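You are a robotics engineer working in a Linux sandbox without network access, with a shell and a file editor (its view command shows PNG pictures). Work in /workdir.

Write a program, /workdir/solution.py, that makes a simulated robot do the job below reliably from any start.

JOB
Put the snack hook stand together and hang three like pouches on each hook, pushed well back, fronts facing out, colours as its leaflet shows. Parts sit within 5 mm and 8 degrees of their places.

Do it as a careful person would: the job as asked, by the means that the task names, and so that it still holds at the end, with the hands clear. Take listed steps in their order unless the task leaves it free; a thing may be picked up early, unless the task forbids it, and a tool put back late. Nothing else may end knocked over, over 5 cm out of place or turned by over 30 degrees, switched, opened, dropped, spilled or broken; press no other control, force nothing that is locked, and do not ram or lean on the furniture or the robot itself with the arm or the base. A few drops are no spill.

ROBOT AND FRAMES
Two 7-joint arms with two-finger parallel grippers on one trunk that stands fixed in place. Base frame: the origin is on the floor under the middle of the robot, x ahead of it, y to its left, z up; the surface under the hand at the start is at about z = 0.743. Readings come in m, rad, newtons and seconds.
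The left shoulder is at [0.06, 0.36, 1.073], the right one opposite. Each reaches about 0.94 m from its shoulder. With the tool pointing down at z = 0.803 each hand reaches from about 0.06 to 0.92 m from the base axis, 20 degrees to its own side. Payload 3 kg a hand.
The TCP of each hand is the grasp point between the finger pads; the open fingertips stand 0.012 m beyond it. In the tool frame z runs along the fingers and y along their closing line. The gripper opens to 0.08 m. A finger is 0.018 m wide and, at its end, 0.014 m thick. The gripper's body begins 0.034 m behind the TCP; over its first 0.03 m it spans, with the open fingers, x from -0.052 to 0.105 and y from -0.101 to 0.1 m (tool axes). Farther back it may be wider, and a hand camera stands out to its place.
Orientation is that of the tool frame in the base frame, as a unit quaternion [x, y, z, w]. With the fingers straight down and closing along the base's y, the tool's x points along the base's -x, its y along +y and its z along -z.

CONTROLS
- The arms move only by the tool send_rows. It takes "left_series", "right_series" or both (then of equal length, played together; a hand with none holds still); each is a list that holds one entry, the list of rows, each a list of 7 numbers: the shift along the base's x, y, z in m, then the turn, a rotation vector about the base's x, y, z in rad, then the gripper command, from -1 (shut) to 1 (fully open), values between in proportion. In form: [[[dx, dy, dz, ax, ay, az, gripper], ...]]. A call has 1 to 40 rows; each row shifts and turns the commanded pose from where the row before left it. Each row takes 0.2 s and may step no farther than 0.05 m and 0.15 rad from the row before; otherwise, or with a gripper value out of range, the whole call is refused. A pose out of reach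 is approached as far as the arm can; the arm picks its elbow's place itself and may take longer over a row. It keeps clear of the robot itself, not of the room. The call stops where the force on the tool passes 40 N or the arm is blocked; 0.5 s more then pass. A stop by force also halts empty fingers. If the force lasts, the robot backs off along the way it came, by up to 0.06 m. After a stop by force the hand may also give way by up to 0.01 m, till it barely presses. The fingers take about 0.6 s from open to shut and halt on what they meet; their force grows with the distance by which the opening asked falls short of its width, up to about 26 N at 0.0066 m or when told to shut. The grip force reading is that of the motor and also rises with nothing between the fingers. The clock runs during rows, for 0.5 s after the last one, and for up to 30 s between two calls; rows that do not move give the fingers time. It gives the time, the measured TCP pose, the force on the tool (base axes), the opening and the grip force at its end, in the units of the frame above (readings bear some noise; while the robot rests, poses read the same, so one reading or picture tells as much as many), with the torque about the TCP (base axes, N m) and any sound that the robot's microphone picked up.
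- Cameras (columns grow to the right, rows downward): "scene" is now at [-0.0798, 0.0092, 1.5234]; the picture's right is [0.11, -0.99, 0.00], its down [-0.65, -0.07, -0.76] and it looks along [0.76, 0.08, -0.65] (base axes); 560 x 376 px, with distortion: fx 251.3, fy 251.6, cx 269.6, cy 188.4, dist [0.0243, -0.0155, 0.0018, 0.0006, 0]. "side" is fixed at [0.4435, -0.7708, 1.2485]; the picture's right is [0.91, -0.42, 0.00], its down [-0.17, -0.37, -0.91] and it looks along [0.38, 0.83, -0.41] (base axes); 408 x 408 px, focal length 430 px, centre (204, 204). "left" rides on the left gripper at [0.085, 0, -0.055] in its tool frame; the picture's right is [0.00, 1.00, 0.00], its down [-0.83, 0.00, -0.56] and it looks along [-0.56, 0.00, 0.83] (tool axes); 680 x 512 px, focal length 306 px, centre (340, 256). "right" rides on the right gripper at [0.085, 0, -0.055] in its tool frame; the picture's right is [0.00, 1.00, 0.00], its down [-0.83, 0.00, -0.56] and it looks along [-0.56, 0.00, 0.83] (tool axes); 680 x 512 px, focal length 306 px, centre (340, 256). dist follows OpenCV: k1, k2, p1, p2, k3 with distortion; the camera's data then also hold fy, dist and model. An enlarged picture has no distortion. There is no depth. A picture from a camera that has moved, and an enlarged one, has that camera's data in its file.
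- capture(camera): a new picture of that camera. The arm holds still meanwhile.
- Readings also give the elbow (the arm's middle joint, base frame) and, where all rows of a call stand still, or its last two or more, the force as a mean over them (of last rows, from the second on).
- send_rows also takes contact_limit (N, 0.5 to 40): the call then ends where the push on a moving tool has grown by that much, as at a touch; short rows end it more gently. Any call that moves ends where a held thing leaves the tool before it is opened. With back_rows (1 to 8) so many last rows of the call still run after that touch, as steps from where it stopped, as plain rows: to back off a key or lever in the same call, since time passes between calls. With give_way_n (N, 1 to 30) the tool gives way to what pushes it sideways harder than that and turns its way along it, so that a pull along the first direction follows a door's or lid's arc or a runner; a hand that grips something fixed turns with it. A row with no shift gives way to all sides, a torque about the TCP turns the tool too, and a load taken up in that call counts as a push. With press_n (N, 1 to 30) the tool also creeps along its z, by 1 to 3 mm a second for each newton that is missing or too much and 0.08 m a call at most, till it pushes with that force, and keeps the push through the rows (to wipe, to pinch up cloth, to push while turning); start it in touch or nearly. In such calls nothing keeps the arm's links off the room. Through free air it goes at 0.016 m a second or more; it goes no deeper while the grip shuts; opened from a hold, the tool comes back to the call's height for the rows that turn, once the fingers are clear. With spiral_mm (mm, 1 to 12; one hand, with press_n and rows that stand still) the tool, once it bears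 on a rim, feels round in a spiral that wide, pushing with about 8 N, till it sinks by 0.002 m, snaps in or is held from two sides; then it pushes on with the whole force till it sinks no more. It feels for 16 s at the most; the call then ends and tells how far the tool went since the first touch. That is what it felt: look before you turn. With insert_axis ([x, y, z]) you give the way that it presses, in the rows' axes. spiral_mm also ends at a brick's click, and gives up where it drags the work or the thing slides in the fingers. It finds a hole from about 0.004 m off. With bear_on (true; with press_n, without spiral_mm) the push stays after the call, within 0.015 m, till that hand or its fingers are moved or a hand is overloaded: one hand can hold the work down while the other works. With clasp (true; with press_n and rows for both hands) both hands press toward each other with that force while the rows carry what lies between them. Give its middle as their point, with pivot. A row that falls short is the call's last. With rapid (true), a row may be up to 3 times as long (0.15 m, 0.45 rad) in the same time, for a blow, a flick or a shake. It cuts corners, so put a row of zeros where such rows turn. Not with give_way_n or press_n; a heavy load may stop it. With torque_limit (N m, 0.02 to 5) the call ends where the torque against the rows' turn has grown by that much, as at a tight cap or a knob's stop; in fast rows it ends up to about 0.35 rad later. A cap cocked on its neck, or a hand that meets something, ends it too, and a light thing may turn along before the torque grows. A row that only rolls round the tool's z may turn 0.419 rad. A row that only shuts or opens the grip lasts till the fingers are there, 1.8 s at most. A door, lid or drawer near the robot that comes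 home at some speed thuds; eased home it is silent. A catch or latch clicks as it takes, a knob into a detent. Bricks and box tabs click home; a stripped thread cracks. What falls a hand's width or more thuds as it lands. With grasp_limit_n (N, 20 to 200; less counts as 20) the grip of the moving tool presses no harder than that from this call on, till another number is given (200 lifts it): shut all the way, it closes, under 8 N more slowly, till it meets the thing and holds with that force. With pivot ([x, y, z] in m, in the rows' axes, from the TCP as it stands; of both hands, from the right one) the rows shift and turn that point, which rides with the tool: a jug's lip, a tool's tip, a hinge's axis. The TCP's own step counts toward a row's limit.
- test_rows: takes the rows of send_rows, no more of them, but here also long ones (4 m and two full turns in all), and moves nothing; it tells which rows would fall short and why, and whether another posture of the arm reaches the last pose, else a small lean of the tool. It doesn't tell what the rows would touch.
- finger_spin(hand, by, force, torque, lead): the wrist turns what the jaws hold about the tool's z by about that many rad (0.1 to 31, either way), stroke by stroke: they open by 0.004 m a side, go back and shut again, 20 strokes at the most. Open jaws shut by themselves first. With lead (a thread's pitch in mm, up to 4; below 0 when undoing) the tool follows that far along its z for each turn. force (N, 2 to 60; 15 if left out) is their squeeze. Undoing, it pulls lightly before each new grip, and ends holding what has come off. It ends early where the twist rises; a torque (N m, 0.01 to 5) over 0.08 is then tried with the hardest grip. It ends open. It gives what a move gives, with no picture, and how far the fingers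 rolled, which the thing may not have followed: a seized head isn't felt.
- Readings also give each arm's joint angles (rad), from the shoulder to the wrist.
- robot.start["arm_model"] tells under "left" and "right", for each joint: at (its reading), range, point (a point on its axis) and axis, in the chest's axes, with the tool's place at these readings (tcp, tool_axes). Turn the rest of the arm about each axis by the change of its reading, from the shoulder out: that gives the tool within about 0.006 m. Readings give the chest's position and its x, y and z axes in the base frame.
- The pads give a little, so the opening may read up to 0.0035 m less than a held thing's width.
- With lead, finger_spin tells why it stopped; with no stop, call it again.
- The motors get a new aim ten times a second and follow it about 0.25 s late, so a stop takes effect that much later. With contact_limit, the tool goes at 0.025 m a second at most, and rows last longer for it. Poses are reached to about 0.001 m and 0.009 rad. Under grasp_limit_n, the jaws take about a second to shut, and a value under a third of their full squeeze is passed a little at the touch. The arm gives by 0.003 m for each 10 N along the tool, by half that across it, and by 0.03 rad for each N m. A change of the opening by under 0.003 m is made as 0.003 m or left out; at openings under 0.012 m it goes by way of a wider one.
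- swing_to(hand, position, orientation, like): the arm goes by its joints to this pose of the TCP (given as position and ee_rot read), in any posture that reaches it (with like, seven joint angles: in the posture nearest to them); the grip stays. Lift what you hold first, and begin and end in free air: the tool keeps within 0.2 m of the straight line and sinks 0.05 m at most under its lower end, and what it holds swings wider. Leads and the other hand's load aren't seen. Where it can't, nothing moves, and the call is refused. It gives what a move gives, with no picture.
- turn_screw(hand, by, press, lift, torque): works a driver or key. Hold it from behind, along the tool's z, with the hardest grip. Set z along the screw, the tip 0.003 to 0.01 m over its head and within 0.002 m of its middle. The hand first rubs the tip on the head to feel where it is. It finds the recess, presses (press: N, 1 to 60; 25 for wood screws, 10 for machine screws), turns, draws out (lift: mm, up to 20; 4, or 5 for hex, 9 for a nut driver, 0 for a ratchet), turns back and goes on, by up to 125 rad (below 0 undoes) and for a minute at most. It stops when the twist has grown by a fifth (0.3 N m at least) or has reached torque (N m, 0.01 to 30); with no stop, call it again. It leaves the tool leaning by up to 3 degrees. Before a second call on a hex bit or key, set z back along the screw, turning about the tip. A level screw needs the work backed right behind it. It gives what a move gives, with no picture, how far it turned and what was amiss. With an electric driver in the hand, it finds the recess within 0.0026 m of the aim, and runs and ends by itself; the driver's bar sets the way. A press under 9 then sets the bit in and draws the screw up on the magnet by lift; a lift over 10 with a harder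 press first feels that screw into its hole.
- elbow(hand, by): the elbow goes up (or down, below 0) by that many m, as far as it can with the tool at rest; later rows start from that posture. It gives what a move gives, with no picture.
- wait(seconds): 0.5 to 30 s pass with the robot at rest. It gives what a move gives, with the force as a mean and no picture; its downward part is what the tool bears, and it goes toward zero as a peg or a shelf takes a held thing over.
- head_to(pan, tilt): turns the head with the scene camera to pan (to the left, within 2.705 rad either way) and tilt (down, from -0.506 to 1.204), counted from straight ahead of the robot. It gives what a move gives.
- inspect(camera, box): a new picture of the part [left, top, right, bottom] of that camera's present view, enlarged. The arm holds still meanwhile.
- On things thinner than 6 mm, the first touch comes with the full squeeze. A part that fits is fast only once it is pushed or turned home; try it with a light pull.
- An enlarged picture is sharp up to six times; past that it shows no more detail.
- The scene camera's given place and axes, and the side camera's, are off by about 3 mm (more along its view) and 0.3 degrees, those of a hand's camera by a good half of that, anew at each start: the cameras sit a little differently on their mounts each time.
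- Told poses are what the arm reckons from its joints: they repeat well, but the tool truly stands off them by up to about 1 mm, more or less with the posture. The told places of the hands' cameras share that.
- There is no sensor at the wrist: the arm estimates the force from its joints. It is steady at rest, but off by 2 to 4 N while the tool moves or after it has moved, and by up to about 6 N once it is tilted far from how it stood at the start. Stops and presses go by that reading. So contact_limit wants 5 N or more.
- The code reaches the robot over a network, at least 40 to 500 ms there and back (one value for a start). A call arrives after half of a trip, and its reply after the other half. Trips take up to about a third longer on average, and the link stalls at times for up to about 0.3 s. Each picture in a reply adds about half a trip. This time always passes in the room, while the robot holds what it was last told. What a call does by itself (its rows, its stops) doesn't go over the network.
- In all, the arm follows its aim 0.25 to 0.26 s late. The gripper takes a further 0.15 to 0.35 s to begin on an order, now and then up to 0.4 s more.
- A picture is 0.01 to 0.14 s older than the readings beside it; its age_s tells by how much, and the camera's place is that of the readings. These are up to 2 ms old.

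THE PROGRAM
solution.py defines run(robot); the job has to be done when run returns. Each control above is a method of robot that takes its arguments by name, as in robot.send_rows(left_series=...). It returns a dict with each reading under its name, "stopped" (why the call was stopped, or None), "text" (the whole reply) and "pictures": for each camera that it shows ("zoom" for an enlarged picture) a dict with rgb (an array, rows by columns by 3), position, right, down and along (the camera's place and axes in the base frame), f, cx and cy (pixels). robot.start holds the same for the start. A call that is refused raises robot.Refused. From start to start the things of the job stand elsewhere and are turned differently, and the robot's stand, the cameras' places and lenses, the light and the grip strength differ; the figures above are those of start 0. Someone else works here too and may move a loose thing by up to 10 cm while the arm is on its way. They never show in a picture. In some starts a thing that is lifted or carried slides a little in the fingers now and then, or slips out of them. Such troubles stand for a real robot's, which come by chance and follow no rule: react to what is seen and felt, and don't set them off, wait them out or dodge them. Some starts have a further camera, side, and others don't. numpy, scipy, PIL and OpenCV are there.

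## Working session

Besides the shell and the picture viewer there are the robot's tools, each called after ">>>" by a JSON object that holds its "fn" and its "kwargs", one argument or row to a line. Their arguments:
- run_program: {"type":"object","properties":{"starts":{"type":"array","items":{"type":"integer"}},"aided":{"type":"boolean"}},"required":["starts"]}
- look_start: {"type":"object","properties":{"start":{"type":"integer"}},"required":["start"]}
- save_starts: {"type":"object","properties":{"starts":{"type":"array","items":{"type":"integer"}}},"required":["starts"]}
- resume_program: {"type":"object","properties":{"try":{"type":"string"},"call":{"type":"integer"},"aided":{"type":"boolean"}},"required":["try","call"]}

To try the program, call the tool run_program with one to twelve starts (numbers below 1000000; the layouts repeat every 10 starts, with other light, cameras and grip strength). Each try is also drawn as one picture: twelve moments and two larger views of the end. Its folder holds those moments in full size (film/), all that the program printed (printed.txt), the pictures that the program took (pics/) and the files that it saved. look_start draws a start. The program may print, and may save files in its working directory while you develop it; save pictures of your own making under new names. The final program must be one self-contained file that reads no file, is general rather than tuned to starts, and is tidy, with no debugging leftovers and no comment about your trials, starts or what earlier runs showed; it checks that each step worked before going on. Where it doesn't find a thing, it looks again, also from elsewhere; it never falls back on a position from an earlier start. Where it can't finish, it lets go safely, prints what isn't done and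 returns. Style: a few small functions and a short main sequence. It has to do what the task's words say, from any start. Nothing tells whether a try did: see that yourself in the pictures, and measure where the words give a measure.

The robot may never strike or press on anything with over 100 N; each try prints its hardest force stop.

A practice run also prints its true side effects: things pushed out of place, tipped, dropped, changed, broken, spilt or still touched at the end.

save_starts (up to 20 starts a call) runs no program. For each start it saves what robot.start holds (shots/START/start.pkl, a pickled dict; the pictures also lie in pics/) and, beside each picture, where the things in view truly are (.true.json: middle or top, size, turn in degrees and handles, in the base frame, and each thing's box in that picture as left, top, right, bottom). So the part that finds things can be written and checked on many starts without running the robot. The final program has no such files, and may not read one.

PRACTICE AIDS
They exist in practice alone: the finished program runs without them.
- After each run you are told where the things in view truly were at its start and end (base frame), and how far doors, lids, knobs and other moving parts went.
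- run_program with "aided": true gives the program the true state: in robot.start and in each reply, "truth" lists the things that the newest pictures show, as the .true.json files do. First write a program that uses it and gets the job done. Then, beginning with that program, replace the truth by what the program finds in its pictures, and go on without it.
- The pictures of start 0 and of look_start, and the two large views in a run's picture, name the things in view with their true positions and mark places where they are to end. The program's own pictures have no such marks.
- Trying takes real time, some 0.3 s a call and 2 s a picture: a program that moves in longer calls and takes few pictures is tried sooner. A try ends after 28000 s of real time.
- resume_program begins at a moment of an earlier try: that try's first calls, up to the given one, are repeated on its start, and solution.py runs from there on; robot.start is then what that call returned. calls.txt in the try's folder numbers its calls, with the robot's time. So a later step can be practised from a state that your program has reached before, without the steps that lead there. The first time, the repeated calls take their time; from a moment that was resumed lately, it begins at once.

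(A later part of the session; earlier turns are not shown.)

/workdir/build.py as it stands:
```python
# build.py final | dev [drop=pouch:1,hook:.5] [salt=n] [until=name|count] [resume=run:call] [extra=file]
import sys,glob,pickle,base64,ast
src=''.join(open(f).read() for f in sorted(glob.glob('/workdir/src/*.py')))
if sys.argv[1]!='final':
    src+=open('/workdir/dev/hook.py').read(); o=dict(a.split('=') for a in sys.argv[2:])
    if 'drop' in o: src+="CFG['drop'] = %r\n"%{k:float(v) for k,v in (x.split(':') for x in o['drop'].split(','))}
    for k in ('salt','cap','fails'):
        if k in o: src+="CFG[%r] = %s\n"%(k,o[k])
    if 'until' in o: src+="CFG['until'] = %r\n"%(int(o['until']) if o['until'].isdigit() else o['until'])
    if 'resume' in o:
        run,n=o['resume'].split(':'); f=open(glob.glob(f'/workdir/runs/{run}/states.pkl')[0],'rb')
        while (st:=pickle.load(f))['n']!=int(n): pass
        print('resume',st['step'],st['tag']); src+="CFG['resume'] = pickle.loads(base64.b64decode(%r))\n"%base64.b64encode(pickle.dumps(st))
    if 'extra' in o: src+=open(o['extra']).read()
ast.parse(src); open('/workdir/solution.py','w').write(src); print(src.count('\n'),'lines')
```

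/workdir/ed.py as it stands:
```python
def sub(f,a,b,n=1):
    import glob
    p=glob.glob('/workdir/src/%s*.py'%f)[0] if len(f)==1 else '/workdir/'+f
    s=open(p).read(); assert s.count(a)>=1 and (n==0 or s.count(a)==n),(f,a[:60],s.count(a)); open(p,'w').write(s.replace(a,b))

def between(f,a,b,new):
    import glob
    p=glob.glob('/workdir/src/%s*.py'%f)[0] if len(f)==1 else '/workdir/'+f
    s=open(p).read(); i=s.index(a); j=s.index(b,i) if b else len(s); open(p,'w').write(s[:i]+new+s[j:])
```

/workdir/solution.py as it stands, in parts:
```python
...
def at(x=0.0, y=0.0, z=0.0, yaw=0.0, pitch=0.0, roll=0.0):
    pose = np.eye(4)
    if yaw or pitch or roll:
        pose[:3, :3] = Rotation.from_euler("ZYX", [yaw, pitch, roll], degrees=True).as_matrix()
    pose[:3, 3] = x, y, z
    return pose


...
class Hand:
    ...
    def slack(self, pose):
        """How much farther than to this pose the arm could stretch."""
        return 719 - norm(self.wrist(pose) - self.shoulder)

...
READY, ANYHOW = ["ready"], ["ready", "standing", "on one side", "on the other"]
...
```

```bash
cd /workdir && sed -n '1,/^def fit/p' src/c_see.py | head -n -1; sed -n '/^def search/,$p' src/c_see.py; python build.py final; awk 'length>120{print FILENAME": "FNR": "length}' solution.py; python -m pyflakes solution.py 2>&1 | head -5
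```

```text
# ---------------------------------------------------------------- seeing

HUES = {"red": (358, 18, 0.15), "yellow": (45, 18, 0.45), "green": (105, 40, 0.2), "wood": (32, 16, 0.25),
        "blue": (210, 35, 0.08)}
CORNERS = np.array(list(product((-1, 1), repeat=3)))
QUARTER_TURNS = Rotation.create_group("O")


def ramp(value, low, high):
    return np.clip((value - low) / (high - low), 0, 1)


def read(image, pixels):
    return cv2.remap(image, *pixels, cv2.INTER_LINEAR, borderMode=cv2.BORDER_REPLICATE)


def contrast(colours, others):
    return ramp(abs(colours - others) @ np.ones(3, np.float32), 0, 0.3)


def greyness(shades):
    red, green, blue = cv2.split(shades)
    light = np.maximum(np.maximum(red, green), blue)
    return ramp((light - np.minimum(np.minimum(red, green), blue)) / (light + 0.02), 0.22, 0.1)


class View:
    """A picture with its camera's pose, and the things (screens) that hide parts of it."""

    def __init__(self, picture, shift=0.0, white=1.0, screens=()):
        self.rgb = (picture["rgb"] / white).astype(np.float32)
        self.shade = np.sqrt(self.rgb)
        self.eye = 1000 * np.array(picture["position"]) + shift
        self.axes = np.column_stack([picture[key] for key in ("right", "down", "along")])
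        self.focal, self.centre = float(picture["f"]), np.array([picture["cx"], picture["cy"]])
        self.size = np.array(self.rgb.shape[1::-1])
        self.screens, self.tints, self.spares = screens, {}, {}

    def pixels(self, points):
        seen = (points - self.eye) @ self.axes
        return seen[..., :2] * self.focal / np.maximum(seen[..., 2:], 1) + self.centre

    def shows(self, points, tint="any"):
        """Which points are in plain view, and not in front of a screen of that tint."""
        shown = (abs(self.pixels(points) - self.size / 2) < self.size / 2 - 2).all(1)
        for screen in self.screens:
            shown &= ~screen.hides(self.eye, points, np.inf if screen.shape.tint == tint else 1)
        return shown

    def project(self, poses, points):
        """The columns and the rows at which a thing's points show, for each of its poses."""
        seen = self.axes.T @ (np.asarray(poses) - at(*self.eye) + at())[:, :3]
        points = np.vstack([np.transpose(points), np.ones(len(points))])
        seen = np.float32(seen.swapaxes(0, 1)) @ np.float32(points)
        return seen[:2] * (self.focal / np.maximum(seen[2], 1)) + np.float32(self.centre - 0.5)[:, None, None]

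    def tint(self, name):
        """How well each pixel has that tint, from 0 to 1. For steel, how much it is a thin line."""
        if name not in self.tints:
            hue, strength, light = cv2.split(cv2.cvtColor(self.rgb + 0.02, cv2.COLOR_RGB2HSV))
            if name == "black":
                share = ramp(light, 0.85, 0.45) * ramp(strength * light, 0.15, 0.07)
            elif name == "grey":
                share = ramp(light, 0.35, 0.62) * ramp(strength, 0.27, 0.1)
            elif name == "steel":
                ground = cv2.medianBlur(np.uint8(np.minimum(160 * self.shade, 255)), 11) / np.float32(160)
                line = abs(cv2.GaussianBlur(self.shade, (3, 3), 0.6) - ground)
                line -= 0.7 * cv2.morphologyEx(ground, cv2.MORPH_GRADIENT, np.ones((7, 7)))
                share = ramp(line.sum(2), 0.04, 0.12) * ramp(strength, 0.35, 0.2) * (light > 0.25)
                share = cv2.dilate(share * (cv2.blur(self.tint("red"), (5, 5)) < 0.05), np.ones((3, 3)))
            else:
                middle, span, least = HUES[name]
                off = abs((hue - middle + 180) % 360 - 180)
                share = ramp(off, span, 0.6 * span) * ramp(strength, least, least + 0.25)
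            self.tints[name] = share.astype(np.float32)
        return self.tints[name]

    def spare(self, tint):
        """The same, with the known things of that tint blotted out."""
        if tint not in self.spares:
            image = self.spares[tint] = np.pad(self.tint(tint)[1:-1, 1:-1], 1)
            for screen in self.screens:
                for box in screen.shape.boxes if screen.shape.tint in (tint, None) else ():
                    corners = self.pixels(carry(screen.pose, box[:3] + (box[3:] + 3) * CORNERS))
                    cv2.fillConvexPoly(image, cv2.convexHull(np.int32(corners.clip(-9999, 9999))), 0)
        return self.spares[tint]


def match(shape, poses, view, pairs, wary):
    """For each pose, the sum over the pairs of how the tint falls off from inside to outside.
    Bare steel has no tint of its own, so any change of colour counts there. A wary match
    leaves out known things, wants no change along a steel edge, and a hook's rod to be grey."""
    inner, outer = (view.project(poses, points) for points in pairs)
    if shape.tint != "steel":
        image = view.spare(shape.tint) if wary else view.tint(shape.tint)
        return (read(image, inner) - read(image, outer)).sum(1)
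    inside = read(view.shade, inner)
    score = contrast(inside, read(view.shade, outer))
    if wary:
        middle, (right, down) = (inner + outer) / 2, (outer - inner) / 2
        along = (read(view.shade, middle + step) for step in ([down, -right], [-down, right]))
        score = 2.4 * (score * np.maximum(greyness(inside), pairs[0, :, 0] > -7) - contrast(*along))
    return score.sum(1)


def around(guess, steps, pivot=np.zeros(3)):
    """Poses at these steps (x, y, z, then turns about x, y, z) from the guess, in its own axes."""
    moves = np.tile(np.eye(4), (len(steps), 1, 1))
    moves[:, :3, :3] = Rotation.from_rotvec(steps[:, 3:], degrees=True).as_matrix()
    moves[:, :3, 3] = steps[:, :3] + pivot - moves[:, :3, :3] @ pivot
    return guess @ moves


def search(shape, views, z, y_range, count=1, step=8):
    """Where such things stand at that height, facing the robot more or less."""
    grid = np.arange(470, 1050, step), np.arange(*y_range, step), z, 0, 0, np.arange(-48, 49, 8)
    poses = around(at(), np.array(np.meshgrid(*grid), float).reshape(6, -1).T)
    found = []
    for pose, score in ranked(shape, shortlist(shape, poses, views, 1.2 * step, count + 4), views,
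                              (6, 6, 0, 0, 0, 5)):
        if score > shape.proof and not any(near(pose, other, 70, 180) for other in found):
            found.append(pose)
    return found


def within_reach(points):
    return abs(points[..., 0] - 730) < 250


def fallen_poses(shape, views, ground, radius):
    """Likely poses of a thing that lies anyhow near that point of the table. They are grown
    from points that have its tint in all views that show them."""
    rng, count = np.random.default_rng(0), 200000
    points = ground + rng.uniform((-radius, -radius, 2), (radius, radius, 16), (1000, 1000, 3))
    points[..., 2] += 200 * rng.random(1000) ** 6
    tinted = [read(view.spare(shape.tint), np.float32(view.pixels(points).T)).T > 0.5 for view in views]
    points, votes = points[sum(tinted) > 1], sum(tinted)[sum(tinted) > 1]
    points = points[(votes >= sum(view.shows(points, shape.tint) for view in views)) & within_reach(points)]
    if not len(points):
        return []
    askew = rng.normal(0, 0.5, (count, 3)) * (rng.random((count, 1)) < 0.3)
    turns = (Rotation.from_rotvec(askew) * Rotation.from_rotvec(rng.uniform(0, (0, 0, np.pi), (count, 3)))
             * QUARTER_TURNS[rng.integers(24, size=count)])
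    spots = rng.choice(points, count) - turns.apply(rng.choice(shape.outline(20, 300)[0], count))
    poses = around(at(), np.hstack([spots, turns.as_rotvec(degrees=True)]))
    for width, kept in ((14, 200), (10, 80), (7, 40), (5, 25)):
        steps = rng.normal(0, loose(shape, width / 2), (count // 5 // kept, 6))
        poses = np.vstack([around(pose, steps * rng.random((len(steps), 1)), shape.pivot)
                           for pose in shortlist(shape, poses, views, width, kept, 15)])
    return list(shortlist(shape, poses, views, 5, 6))


def flips(shape, pose):
    """The poses that a part which lies along the same line may have."""
    axis = shape.boxes[0, 3:].argmax()
    turns = QUARTER_TURNS[abs(QUARTER_TURNS.as_matrix()[:, axis, axis]) > 0.5].as_rotvec(degrees=True)
    return around(pose, np.hstack([0 * turns, turns]), shape.pivot)


def loose(shape, distance):
    """The doubt about a part whose ends may be off by that distance in any direction."""
    half = shape.boxes[0, 3:]
    return np.r_[[distance] * 3, np.degrees(distance / np.maximum(np.sqrt(half @ half - half ** 2), 30))]


def face_down(pose):
    """An upright's pose, rolled onto a face if it lies."""
    return pose @ at(yaw=np.degrees(np.arctan2(pose[2, 1], pose[2, 0]))) if abs(pose[2, 2]) < 0.5 else pose


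def right_way_round(pose, views):
    """A pouch's pose, turned so that its plain end is the top and its white labels are at the back."""
    def colours(view, patch):
        return (read(view.rgb, view.project([pose], patch))[0] + 0.02)[view.shows(carry(pose, patch))]

    def plainness(view, top):
        seen = colours(view, list(product([0], [*range(-24, -9), *range(10, 25)], range(top - 22, top))))
        return -np.log((seen / seen.sum(1, keepdims=True)).std(0).sum()) if len(seen) > 400 else 3

    if sum(plainness(view, -72) - plainness(view, 8) for view in views) > 1:
        pose = pose @ at(z=-86, roll=180)
    votes = pose[0, 0]
    for view in views:
        eye = carry(inv(pose), view.eye)
        seen = colours(view, list(product([8 * np.sign(eye[0])], range(-16, 17), range(-75, -64))))
        votes += np.where(seen.min(1) > 0.75 * seen.max(1), 1, -1).sum() * (eye[0] / norm(eye)) ** 3
    return pose if votes > 0 else pose @ at(yaw=180)


def leaflet_votes(view):
    """The order of the colours, from the robot's left, in each drawing of the filled stand."""
    masks = {tint: view.tint(tint) > 0.5 for tint in POUCHES}
    inked = cv2.dilate(np.any(list(masks.values()), axis=0).astype(np.uint8), np.ones((3, 3)))
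    count, labels, boxes, _ = cv2.connectedComponentsWithStats(inked)
    votes = Counter()
    for label in range(1, count):
        columns = {tint: np.nonzero(mask & (labels == label))[1] for tint, mask in masks.items()}
        if boxes[label, 2:4].max() < 0.2 * view.focal and min(map(len, columns.values())) > 25:
            votes[tuple(sorted(columns, key=lambda tint: -np.median(columns[tint])))] += 1
    return votes
1439 lines
solution.py: 859: 127
python3.13: No module named pyflakes
```

```bash
cd /workdir && grep -n "for middle, support, margin in" src/e_bench.py && grep -n "def too_far" -A14 src/f_job.py | head -40; grep -n "def places" -A32 src/e_bench.py | head -60
```

```text
151:        for middle, support, margin in [(it, self.top, 30) for it in spots] + [(self.base.pose @ at(-45, 0, 8), self.base, 0)]:
113:    def too_far(self, base):
114-        """By how much a base at that pose has to come nearer for the hands to work on it."""
115-        work = ((self.left, at(50, SOCKETS[0], 8), UPRIGHT), (self.left, BAR_PLACE, BAR),
116-                (self.left, BAR_PLACE @ at(0, SEATS[2], 8), HOOK), (self.right, at(-32, SEATS[0], 182), POUCHES["red"]))
117-        return next(way for way in range(-150, 600, 5) if all(
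118-            hand.slack(at(-way) @ base @ place @ shape.usual[0].pose) > 10 for hand, place, shape in work))
119-
120-    def fits(self, base, gap):
121-        """Whether there is room for the base at that pose."""
122-        return self.clear([Thing(BASE, at(z=abs(gap) + 1) @ base)], gap, self.base)
123-
124-    def off_lane(self):
125-        """How far to the base's left the middle of the free lane between the other things lies."""
126-        def room(y):
127-            return sum(self.fits(at(x, y, self.table), gap) for x, gap in product((730, 790), range(0, 30, 5)))
144:    def places(self, thing, attitude):
145-        """Free places where the thing can rest that way, the handiest first."""
146-        turn = thing.shape.attitudes[attitude]
147-        settled = at(*-carry(turn, thing.shape.pivot)[:2], -thing.shape.lowest(turn)) @ turn
148-        spots = [at(x, y, self.table) for x, y in product(range(580, 790, 40), range(-450, 601, 75))]
149-        spots.sort(key=lambda it: norm(spot(it) - thing.middle()) - 3 * min(it[0, 3], 660))
150-        gap, places = 15 if attitude in READY else 35, []
151-        for middle, support, margin in [(it, self.top, 30) for it in spots] + [(self.base.pose @ at(-45, 0, 8), self.base, 0)]:
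152-            for yaw in sorted(range(-150, 181, 30), key=abs):
153-                place = middle @ at(yaw=yaw) @ settled
154-                there = Thing(thing.shape, at(z=gap + 1) @ place)
155-                if (there.within(support, margin) and self.clear([there], gap, thing)
156-                        and (attitude not in READY or self.usual_grip(thing, place))):
157-                    places.append(place)
158-        return places
159-
160-    def holds(self, thing, attitudes, skews, gap):
161-        """The ways to take the thing by a handle so as to rest it in one of these attitudes, the steepest
162-        first. Fingers that come a little askew square it up as they shut."""
163-        options, rng = [], np.random.default_rng(self.setbacks)
164-        for (rank, grip), attitude in product(enumerate(thing.shape.handles), attitudes):
165-            after = tilt_of(thing.shape.attitudes[attitude] @ grip.pose)
166-            for pose, skew in product(thing.twins(), skews) if after > 115 else ():
167-                tool = pose @ grip.pose @ skew
168-                merit = (min(tilt_of(tool), after + 10) + 10 * tool[2, 0] + 200 * np.trace(skew)
169-                         - rank / 7 + 8 * self.setbacks * rng.random())
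170-                options += [(merit, tool, grip, attitude)] * int(tilt_of(tool) > 115)
171-        for (_, tool, grip, attitude), hand in product(sorted(options, key=lambda it: -it[0]), self.hands):
172-            lift = next((z for z in (4, 9, 14) if self.suits(hand, at(z=z) @ tool, grip, gap=gap)), None)
173-            if lift and self.door(hand, at(z=lift) @ tool @ at(z=-35), grip.opening) is not None:
174-                pose = tool @ inv(grip.pose)
175-                yield hand, pose, grip._replace(pose=inv(pose) @ at(z=lift) @ tool), attitude
176-
```

```bash
cd /workdir && python - <<'E'
from ed import *
sub('e','''        gap, places = 15 if attitude in READY else 35, []
        for middle, support, margin in [(it, self.top, 30) for it in spots] + [(self.base.pose @ at(-45, 0, 8), self.base, 0)]:
''','''        rests = [(it, self.top, 30) for it in spots] + [(self.base.pose @ at(-45, 0, 8), self.base, 0)]
        gap, places = 15 if attitude in READY else 35, []
        for middle, support, margin in rests:
''')
sub('f','''        return next(way for way in range(-150, 600, 5) if all(
            hand.slack(at(-way) @ base @ place @ shape.usual[0].pose) > 10 for hand, place, shape in work))
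''','''        return next((way for way in range(-150, 600, 5) if all(
            hand.slack(at(-way) @ base @ place @ shape.usual[0].pose) > 10 for hand, place, shape in work)), 600)
''')
E
python build.py final; wc solution.py; awk 'length>120' solution.py | wc -l; python -c "import solution"; python -m pyflakes solution.py 2>&1 | head; cp -r src old/src_052
```

```text
1440 lines
 1440  8446 71511 solution.py
0
python3.13: No module named pyflakes
```

>>> {"fn": "run_program", "kwargs": {
  "starts": [130,131,132,133,134,135,136,137,138,139]
}}

```text
start 130: the program ran to its end; ended at 1014 s after 629 calls; force stops 0; side effects: none; picture: runs/052_start130/film.png
truly, at the start (base frame, m): hook stand base middle [0.741, 0.129, 0.755], turned -91.0 degrees; square upright middle [0.65, 0.613, 0.848], turned -79.0 degrees; square upright middle [0.662, 0.554, 0.848], turned -79.0 degrees; cross bar middle [0.913, 0.341, 0.752], turned -104.0 degrees; display hook middle [0.67, 0.424, 0.77], turned -57.0 degrees; pea snack pouch middle [0.733, -0.219, 0.797], turned -81.0 degrees; pea snack pouch middle [0.798, -0.284, 0.797], turned -81.0 degrees; pea snack pouch middle [0.831, -0.131, 0.797], turned -81.0 degrees; display hook middle [0.697, 0.382, 0.77], turned -57.0 degrees; haw sweet pouch middle [0.743, -0.292, 0.797], turned -81.0 degrees; haw sweet pouch middle [0.776, -0.139, 0.797], turned -81.0 degrees; haw sweet pouch middle [0.841, -0.203, 0.797], turned -81.0 degrees; display hook middle [0.725, 0.34, 0.77], turned -57.0 degrees; peanut snack pouch middle [0.722, -0.147, 0.797], turned -81.0 degrees; peanut snack pouch middle [0.787, -0.211, 0.797], turned -81.0 degrees; peanut snack pouch middle [0.852, -0.276, 0.797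], turned -81.0 degrees
truly, at the end (base frame, m): hook stand base middle [0.742, 0.086, 0.755], turned -88.0 degrees; square upright middle [0.786, 0.222, 0.845], turned -88.0 degrees; square upright middle [0.793, -0.048, 0.845], turned -88.0 degrees; cross bar middle [0.786, 0.087, 0.937], turned 92.0 degrees; display hook middle [0.735, 0.166, 0.931], turned -88.0 degrees; pea snack pouch middle [0.766, 0.169, 0.88], turned -89.0 degrees; pea snack pouch middle [0.749, 0.167, 0.878], turned -88.0 degrees; pea snack pouch middle [0.728, 0.167, 0.875], turned -89.0 degrees; display hook middle [0.737, 0.086, 0.931], turned -88.0 degrees; haw sweet pouch middle [0.769, 0.09, 0.88], turned -89.0 degrees; haw sweet pouch middle [0.751, 0.087, 0.878], turned -89.0 degrees; haw sweet pouch middle [0.73, 0.087, 0.875], turned -88.0 degrees; display hook middle [0.739, 0.007, 0.931], turned -88.0 degrees; peanut snack pouch middle [0.771, 0.008, 0.88], turned -89.0 degrees; peanut snack pouch middle [0.753, 0.009, 0.878], turned -89.0 degrees; peanut snack pouch middle [0.731, 0.007, 0.875], turned -89.0 degrees
Done.

start 131: the program ran to its end; ended at 905 s after 654 calls; force stops 0; side effects: none; picture: runs/052_start131/film.png
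truly, at the start (base frame, m): hook stand base middle [0.783, 0.034, 0.755], turned -93.0 degrees; square upright middle [0.74, 0.528, 0.848], turned -64.0 degrees; square upright middle [0.767, 0.474, 0.848], turned -64.0 degrees; cross bar middle [0.923, 0.383, 0.752], turned -68.0 degrees; display hook middle [0.765, 0.353, 0.77], turned -121.0 degrees; pea snack pouch middle [0.746, -0.285, 0.797], turned -101.0 degrees; pea snack pouch middle [0.785, -0.367, 0.797], turned -101.0 degrees; pea snack pouch middle [0.868, -0.235, 0.797], turned -101.0 degrees; display hook middle [0.739, 0.31, 0.77], turned -121.0 degrees; haw sweet pouch middle [0.731, -0.356, 0.797], turned -101.0 degrees; haw sweet pouch middle [0.814, -0.224, 0.797], turned -101.0 degrees; haw sweet pouch middle [0.853, -0.307, 0.797], turned -101.0 degrees; display hook middle [0.713, 0.267, 0.77], turned -121.0 degrees; peanut snack pouch middle [0.76, -0.213, 0.797], turned -101.0 degrees; peanut snack pouch middle [0.799, -0.296, 0.797], turned -101.0 degrees; peanut snack pouch middle [0.839, -0.378, 0.797], turned -101.0 degrees
truly, at the end (base frame, m): hook stand base middle [0.735, 0.055, 0.755], turned -93.0 degrees; square upright middle [0.789, 0.187, 0.845], turned -93.0 degrees; square upright middle [0.776, -0.082, 0.845], turned -93.0 degrees; cross bar middle [0.78, 0.052, 0.937], turned 87.0 degrees; display hook middle [0.734, 0.135, 0.931], turned -93.0 degrees; pea snack pouch middle [0.764, 0.136, 0.879], turned -93.0 degrees; pea snack pouch middle [0.746, 0.137, 0.877], turned -93.0 degrees; pea snack pouch middle [0.726, 0.137, 0.875], turned -93.0 degrees; display hook middle [0.73, 0.055, 0.931], turned -93.0 degrees; haw sweet pouch middle [0.759, 0.056, 0.879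], turned -93.0 degrees; haw sweet pouch middle [0.742, 0.057, 0.877], turned -93.0 degrees; haw sweet pouch middle [0.721, 0.058, 0.875], turned -93.0 degrees; display hook middle [0.726, -0.026, 0.931], turned -93.0 degrees; peanut snack pouch middle [0.759, -0.025, 0.88], turned -93.0 degrees; peanut snack pouch middle [0.739, -0.026, 0.877], turned -93.0 degrees; peanut snack pouch middle [0.718, -0.023, 0.875], turned -93.0 degrees
Done.

start 132: the program ran to its end; ended at 936 s after 624 calls; force stops 0; side effects: none; picture: runs/052_start132/film.png
truly, at the start (base frame, m): hook stand base middle [0.719, 0.016, 0.756], turned -89.0 degrees; square upright middle [0.813, 0.467, 0.849], turned -110.0 degrees; square upright middle [0.792, 0.41, 0.849], turned -110.0 degrees; cross bar middle [0.918, 0.356, 0.753], turned -84.0 degrees; display hook middle [0.751, 0.322, 0.771], turned -100.0 degrees; pea snack pouch middle [0.769, -0.284, 0.798], turned -115.0 degrees; pea snack pouch middle [0.787, -0.374, 0.798], turned -115.0 degrees; pea snack pouch middle [0.899, -0.265, 0.798], turned -115.0 degrees; display hook middle [0.743, 0.273, 0.771], turned -100.0 degrees; haw sweet pouch middle [0.738, -0.35, 0.798], turned -115.0 degrees; haw sweet pouch middle [0.849, -0.241, 0.798], turned -115.0 degrees; haw sweet pouch middle [0.868, -0.331, 0.798], turned -115.0 degrees; display hook middle [0.735, 0.224, 0.771], turned -100.0 degrees; peanut snack pouch middle [0.799, -0.218, 0.798], turned -115.0 degrees; peanut snack pouch middle [0.818, -0.307, 0.798], turned -115.0 degrees; peanut snack pouch middle [0.837, -0.397, 0.798], turned -115.0 degrees
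truly, at the end (base frame, m): hook stand base middle [0.719, 0.016, 0.756], turned -89.0 degrees; square upright middle [0.765, 0.151, 0.846], turned -89.0 degrees; square upright middle [0.768, -0.119, 0.846], turned -89.0 degrees; cross bar middle [0.764, 0.016, 0.938], turned 91.0 degrees; display hook middle [0.713, 0.096, 0.932], turned -89.0 degrees; pea snack pouch middle [0.746, 0.098, 0.881], turned -89.0 degrees; pea snack pouch middle [0.728, 0.096, 0.879], turned -90.0 degrees; pea snack pouch middle [0.706, 0.098, 0.876], turned -89.0 degrees; display hook middle [0.714, 0.015, 0.932], turned -89.0 degrees; haw sweet pouch middle [0.746, 0.015, 0.881], turned -89.0 degrees; haw sweet pouch middle [0.728, 0.016, 0.879], turned -90.0 degrees; haw sweet pouch middle [0.707, 0.015, 0.876], turned -89.0 degrees; display hook middle [0.715, -0.065, 0.932], turned -89.0 degrees; peanut snack pouch middle [0.747, -0.064, 0.881], turned -89.0 degrees; peanut snack pouch middle [0.729, -0.062, 0.879], turned -90.0 degrees; peanut snack pouch middle [0.709, -0.064, 0.876], turned -90.0 degrees
Trouble with bringing the cross bar within reach: the cross bar slipped out of the fingers
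Done.

start 133: the program ran to its end; ended at 1122 s after 661 calls; force stops 0; side effects: none; picture: runs/052_start133/film.png
truly, at the start (base frame, m): hook stand base middle [0.815, 0.141, 0.758], turned -82.0 degrees; square upright middle [0.657, 0.585, 0.851], turned -111.0 degrees; square upright middle [0.636, 0.53, 0.851], turned -111.0 degrees; cross bar middle [0.947, 0.402, 0.755], turned -101.0 degrees; display hook middle [0.579, 0.415, 0.772], turned -72.0 degrees; pea snack pouch middle [0.694, -0.189, 0.8], turned -73.0 degrees; pea snack pouch middle [0.768, -0.243, 0.8], turned -73.0 degrees; pea snack pouch middle [0.779, -0.087, 0.8], turned -73.0 degrees; display hook middle [0.594, 0.368, 0.772], turned -72.0 degrees; haw sweet pouch middle [0.715, -0.259, 0.8], turned -73.0 degrees; haw sweet pouch middle [0.726, -0.103, 0.8], turned -73.0 degrees; haw sweet pouch middle [0.8, -0.157, 0.8], turned -73.0 degrees; display hook middle [0.61, 0.32, 0.772], turned -72.0 degrees; peanut snack pouch middle [0.673, -0.119, 0.8], turned -73.0 degrees; peanut snack pouch middle [0.747, -0.173, 0.8], turned -73.0 degrees; peanut snack pouch middle [0.82, -0.227, 0.8], turned -73.0 degrees
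truly, at the end (base frame, m): hook stand base middle [0.71, 0.133, 0.758], turned -88.0 degrees; square upright middle [0.753, 0.269, 0.847], turned -88.0 degrees; square upright middle [0.761, -0.001, 0.847], turned -88.0 degrees; cross bar middle [0.754, 0.134, 0.939], turned 92.0 degrees; display hook middle [0.702, 0.212, 0.933], turned -88.0 degrees; pea snack pouch middle [0.733, 0.215, 0.882], turned -88.0 degrees; pea snack pouch middle [0.716, 0.215, 0.88], turned -88.0 degrees; pea snack pouch middle [0.695, 0.214, 0.877], turned -89.0 degrees; display hook middle [0.704, 0.132, 0.933], turned -88.0 degrees; haw sweet pouch middle [0.735, 0.134, 0.882], turned -88.0 degrees; haw sweet pouch middle [0.717, 0.134, 0.88], turned -88.0 degrees; haw sweet pouch middle [0.697, 0.131, 0.877], turned -88.0 degrees; display hook middle [0.706, 0.052, 0.933], turned -88.0 degrees; peanut snack pouch middle [0.743, 0.055, 0.883], turned -88.0 degrees; peanut snack pouch middle [0.721, 0.052, 0.88], turned -88.0 degrees; peanut snack pouch middle [0.699, 0.053, 0.877], turned -89.0 degrees
Done.

start 134: the program ran to its end; ended at 898 s after 662 calls; force stops 0; side effects: none; picture: runs/052_start134/film.png
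truly, at the start (base frame, m): hook stand base middle [0.808, 0.138, 0.75], turned -90.0 degrees; square upright middle [0.734, 0.606, 0.843], turned -108.0 degrees; square upright middle [0.715, 0.549, 0.843], turned -108.0 degrees; cross bar middle [0.846, 0.477, 0.747], turned -81.0 degrees; display hook middle [0.67, 0.455, 0.764], turned -82.0 degrees; pea snack pouch middle [0.657, -0.177, 0.792], turned -88.0 degrees; pea snack pouch middle [0.715, -0.248, 0.792], turned -88.0 degrees; pea snack pouch middle [0.765, -0.101, 0.792], turned -88.0 degrees; display hook middle [0.677, 0.405, 0.764], turned -82.0 degrees; haw sweet pouch middle [0.66, -0.25, 0.792], turned -88.0 degrees; haw sweet pouch middle [0.71, -0.102, 0.792], turned -88.0 degrees; haw sweet pouch middle [0.767, -0.173, 0.792], turned -88.0 degrees; display hook middle [0.684, 0.356, 0.764], turned -82.0 degrees; peanut snack pouch middle [0.655, -0.104, 0.792], turned -88.0 degrees; peanut snack pouch middle [0.712, -0.175, 0.792], turned -88.0 degrees; peanut snack pouch middle [0.77, -0.246, 0.792], turned -88.0 degrees
truly, at the end (base frame, m): hook stand base middle [0.721, 0.137, 0.75], turned -86.0 degrees; square upright middle [0.758, 0.275, 0.839], turned -86.0 degrees; square upright middle [0.778, 0.006, 0.839], turned -86.0 degrees; cross bar middle [0.765, 0.14, 0.932], turned 94.0 degrees; display hook middle [0.709, 0.216, 0.926], turned -86.0 degrees; pea snack pouch middle [0.74, 0.22, 0.874], turned -86.0 degrees; pea snack pouch middle [0.723, 0.22, 0.872], turned -86.0 degrees; pea snack pouch middle [0.701, 0.217, 0.87], turned -85.0 degrees; display hook middle [0.715, 0.135, 0.926], turned -86.0 degrees; haw sweet pouch middle [0.745, 0.14, 0.874], turned -86.0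 degrees; haw sweet pouch middle [0.728, 0.138, 0.872], turned -86.0 degrees; haw sweet pouch middle [0.707, 0.136, 0.87], turned -86.0 degrees; display hook middle [0.722, 0.056, 0.926], turned -86.0 degrees; peanut snack pouch middle [0.751, 0.06, 0.874], turned -87.0 degrees; peanut snack pouch middle [0.734, 0.059, 0.872], turned -86.0 degrees; peanut snack pouch middle [0.714, 0.056, 0.87], turned -86.0 degrees
Done.

start 135: the program ran to its end; ended at 1140 s after 689 calls; force stops 0; side effects: none; picture: runs/052_start135/film.png
truly, at the start (base frame, m): hook stand base middle [0.751, 0.128, 0.762], turned -84.0 degrees; square upright middle [0.538, 0.449, 0.855], turned -72.0 degrees; square upright middle [0.556, 0.392, 0.855], turned -72.0 degrees; cross bar middle [0.876, 0.328, 0.759], turned -70.0 degrees; display hook middle [0.697, 0.419, 0.776], turned -70.0 degrees; pea snack pouch middle [0.69, -0.236, 0.804], turned -84.0 degrees; pea snack pouch middle [0.752, -0.303, 0.804], turned -84.0 degrees; pea snack pouch middle [0.793, -0.153, 0.804], turned -84.0 degrees; display hook middle [0.714, 0.372, 0.776], turned -70.0 degrees; haw sweet pouch middle [0.697, -0.308, 0.804], turned -84.0 degrees; haw sweet pouch middle [0.738, -0.158, 0.804], turned -84.0 degrees; haw sweet pouch middle [0.8, -0.226, 0.804], turned -84.0 degrees; display hook middle [0.73, 0.325, 0.776], turned -70.0 degrees; peanut snack pouch middle [0.684, -0.163, 0.804], turned -84.0 degrees; peanut snack pouch middle [0.745, -0.231, 0.804], turned -84.0 degrees; peanut snack pouch middle [0.806, -0.298, 0.804], turned -84.0 degrees
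truly, at the end (base frame, m): hook stand base middle [0.741, 0.102, 0.762], turned -86.0 degrees; square upright middle [0.778, 0.24, 0.851], turned -86.0 degrees; square upright middle [0.798, -0.029, 0.851], turned -86.0 degrees; cross bar middle [0.785, 0.105, 0.944], turned -86.0 degrees; display hook middle [0.73, 0.181, 0.938], turned -86.0 degrees; pea snack pouch middle [0.761, 0.183, 0.886], turned -86.0 degrees; pea snack pouch middle [0.743, 0.182, 0.884], turned -86.0 degrees; pea snack pouch middle [0.723, 0.181, 0.882], turned -86.0 degrees; display hook middle [0.735, 0.101, 0.938], turned -86.0 degrees; haw sweet pouch middle [0.767, 0.103, 0.886], turned -86.0 degrees; haw sweet pouch middle [0.749, 0.103, 0.884], turned -86.0 degrees; haw sweet pouch middle [0.728, 0.102, 0.882], turned -86.0 degrees; display hook middle [0.741, 0.021, 0.938], turned -86.0 degrees; peanut snack pouch middle [0.774, 0.024, 0.887], turned -86.0 degrees; peanut snack pouch middle [0.756, 0.022, 0.885], turned -86.0 degrees; peanut snack pouch middle [0.735, 0.021, 0.882], turned -85.0 degrees
Trouble with the middle hook: the hook slipped out of the fingers
Done.

start 136: the program ran to its end; ended at 1146 s after 630 calls; force stops 0; side effects: none; picture: runs/052_start136/film.png
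truly, at the start (base frame, m): hook stand base middle [0.772, 0.027, 0.754], turned -92.0 degrees; square upright middle [0.781, 0.536, 0.847], turned -108.0 degrees; square upright middle [0.762, 0.479, 0.847], turned -108.0 degrees; cross bar middle [0.886, 0.425, 0.751], turned -86.0 degrees; display hook middle [0.692, 0.344, 0.769], turned -69.0 degrees; pea snack pouch middle [0.765, -0.284, 0.796], turned -110.0 degrees; pea snack pouch middle [0.792, -0.372, 0.796], turned -110.0 degrees; pea snack pouch middle [0.894, -0.254, 0.796], turned -110.0 degrees; display hook middle [0.71, 0.297, 0.769], turned -69.0 degrees; haw sweet pouch middle [0.74, -0.353, 0.796], turned -110.0 degrees; haw sweet pouch middle [0.842, -0.235, 0.796], turned -110.0 degrees; haw sweet pouch middle [0.869, -0.322, 0.796], turned -110.0 degrees; display hook middle [0.728, 0.251, 0.769], turned -69.0 degrees; peanut snack pouch middle [0.791, -0.216, 0.796], turned -110.0 degrees; peanut snack pouch middle [0.817, -0.303, 0.796], turned -110.0 degrees; peanut snack pouch middle [0.843, -0.391, 0.796], turned -110.0 degrees
truly, at the end (base frame, m): hook stand base middle [0.734, 0.051, 0.754], turned -91.0 degrees; square upright middle [0.783, 0.185, 0.844], turned -91.0 degrees; square upright middle [0.778, -0.085, 0.844], turned -91.0 degrees; cross bar middle [0.778, 0.05, 0.936], turned 89.0 degrees; display hook middle [0.73, 0.131, 0.93], turned -91.0 degrees; pea snack pouch middle [0.759, 0.132, 0.878], turned -91.0 degrees; pea snack pouch middle [0.742, 0.131, 0.876], turned -91.0 degrees; pea snack pouch middle [0.721, 0.133, 0.874], turned -91.0 degrees; display hook middle [0.728, 0.051, 0.93], turned -91.0 degrees; haw sweet pouch middle [0.757, 0.051,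 0.878], turned -91.0 degrees; haw sweet pouch middle [0.74, 0.051, 0.876], turned -91.0 degrees; haw sweet pouch middle [0.719, 0.051, 0.874], turned -91.0 degrees; display hook middle [0.727, -0.029, 0.93], turned -91.0 degrees; peanut snack pouch middle [0.755, -0.029, 0.878], turned -91.0 degrees; peanut snack pouch middle [0.738, -0.028, 0.876], turned -91.0 degrees; peanut snack pouch middle [0.717, -0.029, 0.874], turned -91.0 degrees
Done.

start 137: the program ran to its end; ended at 996 s after 595 calls; force stops 0; side effects: none; picture: runs/052_start137/film.png
truly, at the start (base frame, m): hook stand base middle [0.713, 0.061, 0.756], turned -73.0 degrees; square upright middle [0.71, 0.561, 0.849], turned -83.0 degrees; square upright middle [0.718, 0.502, 0.849], turned -83.0 degrees; cross bar middle [0.926, 0.33, 0.753], turned -92.0 degrees; display hook middle [0.669, 0.372, 0.77], turned -94.0 degrees; pea snack pouch middle [0.716, -0.286, 0.798], turned -91.0 degrees; pea snack pouch middle [0.769, -0.36, 0.798], turned -91.0 degrees; pea snack pouch middle [0.828, -0.216, 0.798], turned -91.0 degrees; display hook middle [0.665, 0.323, 0.77], turned -94.0 degrees; haw sweet pouch middle [0.714, -0.359, 0.798], turned -91.0 degrees; haw sweet pouch middle [0.773, -0.215, 0.798], turned -91.0 degrees; haw sweet pouch middle [0.826, -0.289, 0.798], turned -91.0 degrees; display hook middle [0.662, 0.273, 0.77], turned -94.0 degrees; peanut snack pouch middle [0.718, -0.213, 0.798], turned -91.0 degrees; peanut snack pouch middle [0.771, -0.288, 0.798], turned -91.0 degrees; peanut snack pouch middle [0.824, -0.362, 0.798], turned -91.0 degrees
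truly, at the end (base frame, m): hook stand base middle [0.713, 0.061, 0.756], turned -73.0 degrees; square upright middle [0.719, 0.204, 0.845], turned -73.0 degrees; square upright middle [0.797, -0.055, 0.845], turned -73.0 degrees; cross bar middle [0.755, 0.073, 0.938], turned -73.0 degrees; display hook middle [0.685, 0.135, 0.932], turned -73.0 degrees; pea snack pouch middle [0.714, 0.144, 0.88], turned -73.0 degrees; pea snack pouch middle [0.697, 0.139, 0.878], turned -73.0 degrees; pea snack pouch middle [0.676, 0.135, 0.876], turned -73.0 degrees; display hook middle [0.708, 0.059, 0.932], turned -73.0 degrees; haw sweet pouch middle [0.736, 0.067, 0.88], turned -73.0 degrees; haw sweet pouch middle [0.72, 0.062, 0.878], turned -74.0 degrees; haw sweet pouch middle [0.699, 0.056, 0.876], turned -73.0 degrees; display hook middle [0.731, -0.018, 0.932], turned -73.0 degrees; peanut snack pouch middle [0.759, -0.01, 0.88], turned -74.0 degrees; peanut snack pouch middle [0.742, -0.016, 0.878], turned -74.0 degrees; peanut snack pouch middle [0.722, -0.02, 0.876], turned -73.0 degrees
Done.

start 138: the program ran to its end; ended at 1165 s after 660 calls; force stops 0; side effects: none; picture: runs/052_start138/film.png
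truly, at the start (base frame, m): hook stand base middle [0.793, -0.021, 0.764], turned -82.0 degrees; square upright middle [0.651, 0.46, 0.857], turned -106.0 degrees; square upright middle [0.635, 0.403, 0.857], turned -106.0 degrees; cross bar middle [0.794, 0.347, 0.761], turned -97.0 degrees; display hook middle [0.669, 0.317, 0.778], turned -93.0 degrees; pea snack pouch middle [0.712, -0.341, 0.806], turned -77.0 degrees; pea snack pouch middle [0.782, -0.4, 0.806], turned -77.0 degrees; pea snack pouch middle [0.803, -0.245, 0.806], turned -77.0 degrees; display hook middle [0.667, 0.267, 0.778], turned -93.0 degrees; haw sweet pouch middle [0.729, -0.412, 0.806], turned -77.0 degrees; haw sweet pouch middle [0.75, -0.258, 0.806], turned -77.0 degrees; haw sweet pouch middle [0.819, -0.316, 0.806], turned -77.0 degrees; display hook middle [0.665, 0.217, 0.778], turned -93.0 degrees; peanut snack pouch middle [0.696, -0.27, 0.806], turned -77.0 degrees; peanut snack pouch middle [0.766, -0.329, 0.806], turned -77.0 degrees; peanut snack pouch middle [0.836, -0.388, 0.806], turned -77.0 degrees
truly, at the end (base frame, m): hook stand base middle [0.714, 0.02, 0.764], turned -89.0 degrees; square upright middle [0.759, 0.156, 0.853], turned -89.0 degrees; square upright middle [0.763, -0.114, 0.853], turned -89.0 degrees; cross bar middle [0.758, 0.021, 0.945], turned -89.0 degrees; display hook middle [0.707, 0.1, 0.939], turned -89.0 degrees; pea snack pouch middle [0.738, 0.102, 0.888], turned -89.0 degrees; pea snack pouch middle [0.72, 0.102, 0.886], turned -89.0 degrees; pea snack pouch middle [0.7, 0.1, 0.883], turned -89.0 degrees; display hook middle [0.708, 0.02, 0.939], turned -89.0 degrees; haw sweet pouch middle [0.739, 0.02, 0.888], turned -89.0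 degrees; haw sweet pouch middle [0.721, 0.02, 0.886], turned -89.0 degrees; haw sweet pouch middle [0.701, 0.019, 0.883], turned -89.0 degrees; display hook middle [0.709, -0.06, 0.939], turned -89.0 degrees; peanut snack pouch middle [0.74, -0.059, 0.888], turned -89.0 degrees; peanut snack pouch middle [0.722, -0.06, 0.886], turned -90.0 degrees; peanut snack pouch middle [0.703, -0.059, 0.883], turned -89.0 degrees
Done.

start 139: the program ran to its end; ended at 942 s after 628 calls; force stops 0; side effects: none; picture: runs/052_start139/film.png
truly, at the start (base frame, m): hook stand base middle [0.781, 0.002, 0.755], turned -98.0 degrees; square upright middle [0.688, 0.448, 0.848], turned -99.0 degrees; square upright middle [0.679, 0.389, 0.848], turned -99.0 degrees; cross bar middle [0.909, 0.331, 0.752], turned -99.0 degrees; display hook middle [0.756, 0.319, 0.77], turned -87.0 degrees; pea snack pouch middle [0.768, -0.331, 0.797], turned -113.0 degrees; pea snack pouch middle [0.789, -0.42, 0.797], turned -113.0 degrees; pea snack pouch middle [0.898, -0.309, 0.797], turned -113.0 degrees; display hook middle [0.758, 0.269, 0.77], turned -87.0 degrees; haw sweet pouch middle [0.738, -0.398, 0.797], turned -113.0 degrees; haw sweet pouch middle [0.848, -0.287, 0.797], turned -113.0 degrees; haw sweet pouch middle [0.868, -0.376, 0.797], turned -113.0 degrees; display hook middle [0.76, 0.219, 0.77], turned -87.0 degrees; peanut snack pouch middle [0.797, -0.265, 0.797], turned -113.0 degrees; peanut snack pouch middle [0.818, -0.354, 0.797], turned -113.0 degrees; peanut snack pouch middle [0.839, -0.443, 0.797], turned -113.0 degrees
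truly, at the end (base frame, m): hook stand base middle [0.725, 0.035, 0.755], turned -95.0 degrees; square upright middle [0.783, 0.166, 0.845], turned -95.0 degrees; square upright middle [0.762, -0.103, 0.845], turned -95.0 degrees; cross bar middle [0.769, 0.032, 0.937], turned -95.0 degrees; display hook middle [0.726, 0.116, 0.931], turned -95.0 degrees; pea snack pouch middle [0.758, 0.113, 0.88], turned -95.0 degrees; pea snack pouch middle [0.74, 0.115, 0.877], turned -95.0 degrees; pea snack pouch middle [0.719, 0.116, 0.875], turned -95.0 degrees; display hook middle [0.72, 0.035, 0.931], turned -95.0 degrees; haw sweet pouch middle [0.751, 0.035, 0.879], turned -95.0 degrees; haw sweet pouch middle [0.733, 0.032, 0.878], turned -95.0 degrees; haw sweet pouch middle [0.713, 0.035, 0.875], turned -95.0 degrees; display hook middle [0.714, -0.045, 0.931], turned -95.0 degrees; peanut snack pouch middle [0.747, -0.045, 0.88], turned -95.0 degrees; peanut snack pouch middle [0.728, -0.047, 0.878], turned -95.0 degrees; peanut snack pouch middle [0.706, -0.043, 0.875], turned -95.0 degrees
Done.
```

View /workdir/runs/052_start133/film.png

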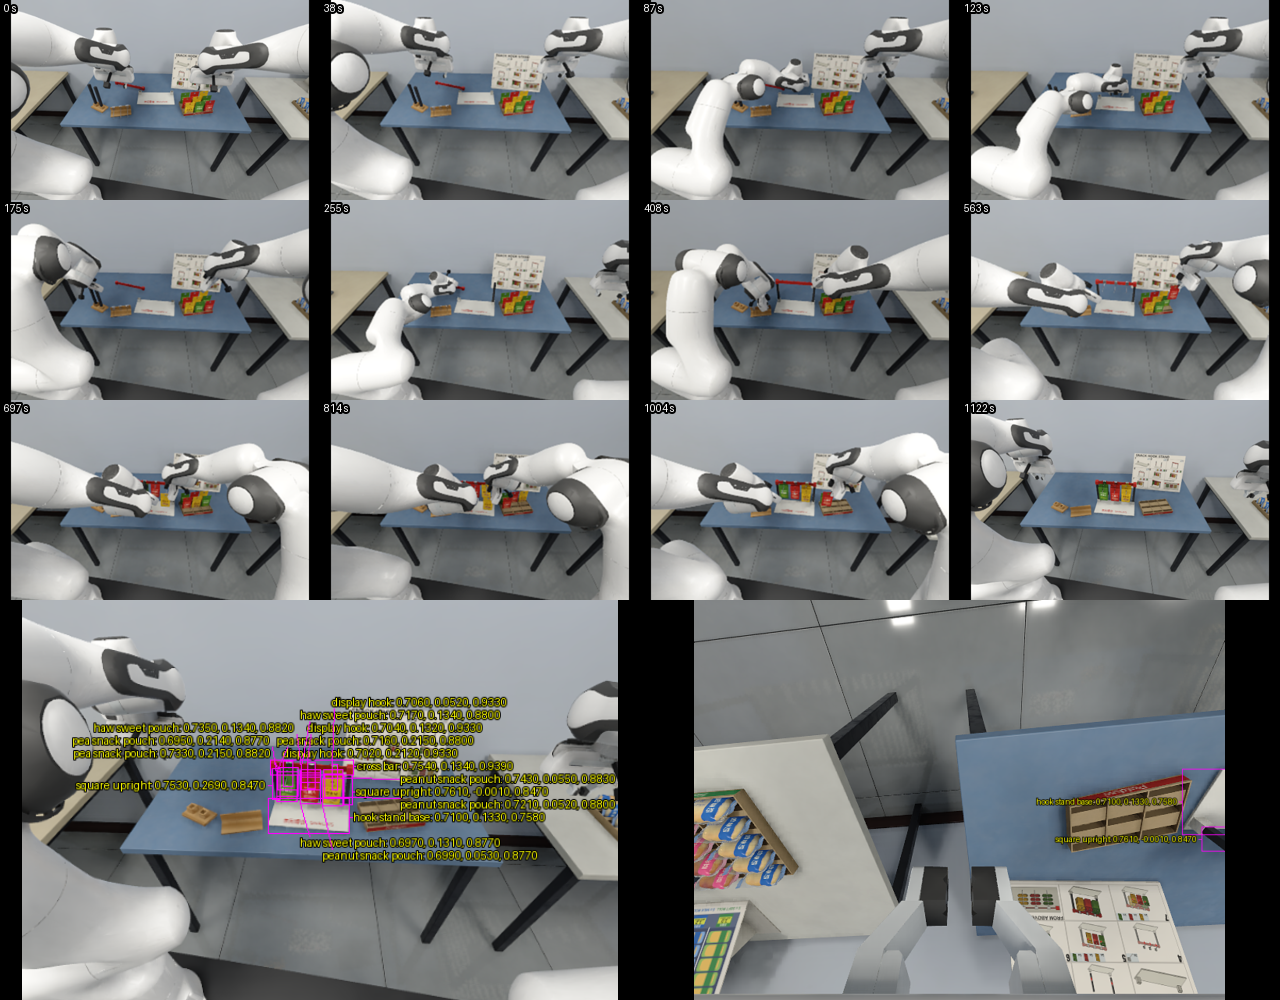

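```bash
cd /workdir; ls runs/052_start133 runs/052_start133/film | head -30; for i in runs/052_start13*; do echo $i; cat $i/printed.txt | head -5; done; ls
```

```text
runs/052_start133:
calls.txt
film
film.png
pics
printed.txt
solution.py

runs/052_start133/film:
00_0s.png
01_38s.png
02_87s.png
03_123s.png
04_175s.png
05_255s.png
06_408s.png
07_563s.png
08_697s.png
09_814s.png
10_1004s.png
11_1122s.png
runs/052_start130
Done.
runs/052_start131
Done.
runs/052_start132
Trouble with bringing the cross bar within reach: the cross bar slipped out of the fingers
Done.
runs/052_start133
Done.
runs/052_start134
Done.
runs/052_start135
Trouble with the middle hook: the hook slipped out of the fingers
Done.
runs/052_start136
Done.
runs/052_start137
Done.
runs/052_start138
Done.
runs/052_start139
Done.
basefits.pkl
build.py
dev
e1.py
e2.py
e3.py
e4.py
e5.py
e6.py
ed.py
ev.py
exam.pkl
fl.sh
jstat.py
mont.py
o1.txt
o2.txt
old
pics
pr.sh
rep.sh
rep2.sh
repb.sh
runs
scores.py
seat.pkl
seg.sh
set.pkl
shots
show.py
solution.py
src
start0
t1.py
t10.py
t11.py
t12.py
t13.py
t14.py
t15.py
t16.py
t17.py
t18.py
t19.py
t2.py
t20.py
t21.py
t22.py
t23.py
t24.py
t25.py
t26.py
t27.py
t28.py
t29.py
t3.py
t30.py
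t31.py
t32.py
t33.py
t34.py
t35.py
t36.py
t37.py
t4.py
t40.py
t41.py
t42.py
t43.py
t44.py
t45.py
t46.py
t47.py
t48.py
t49.py
t5.py
t50.py
t51.py
t6.py
t7.py
t8.py
t9.py
track.pkl
v
```

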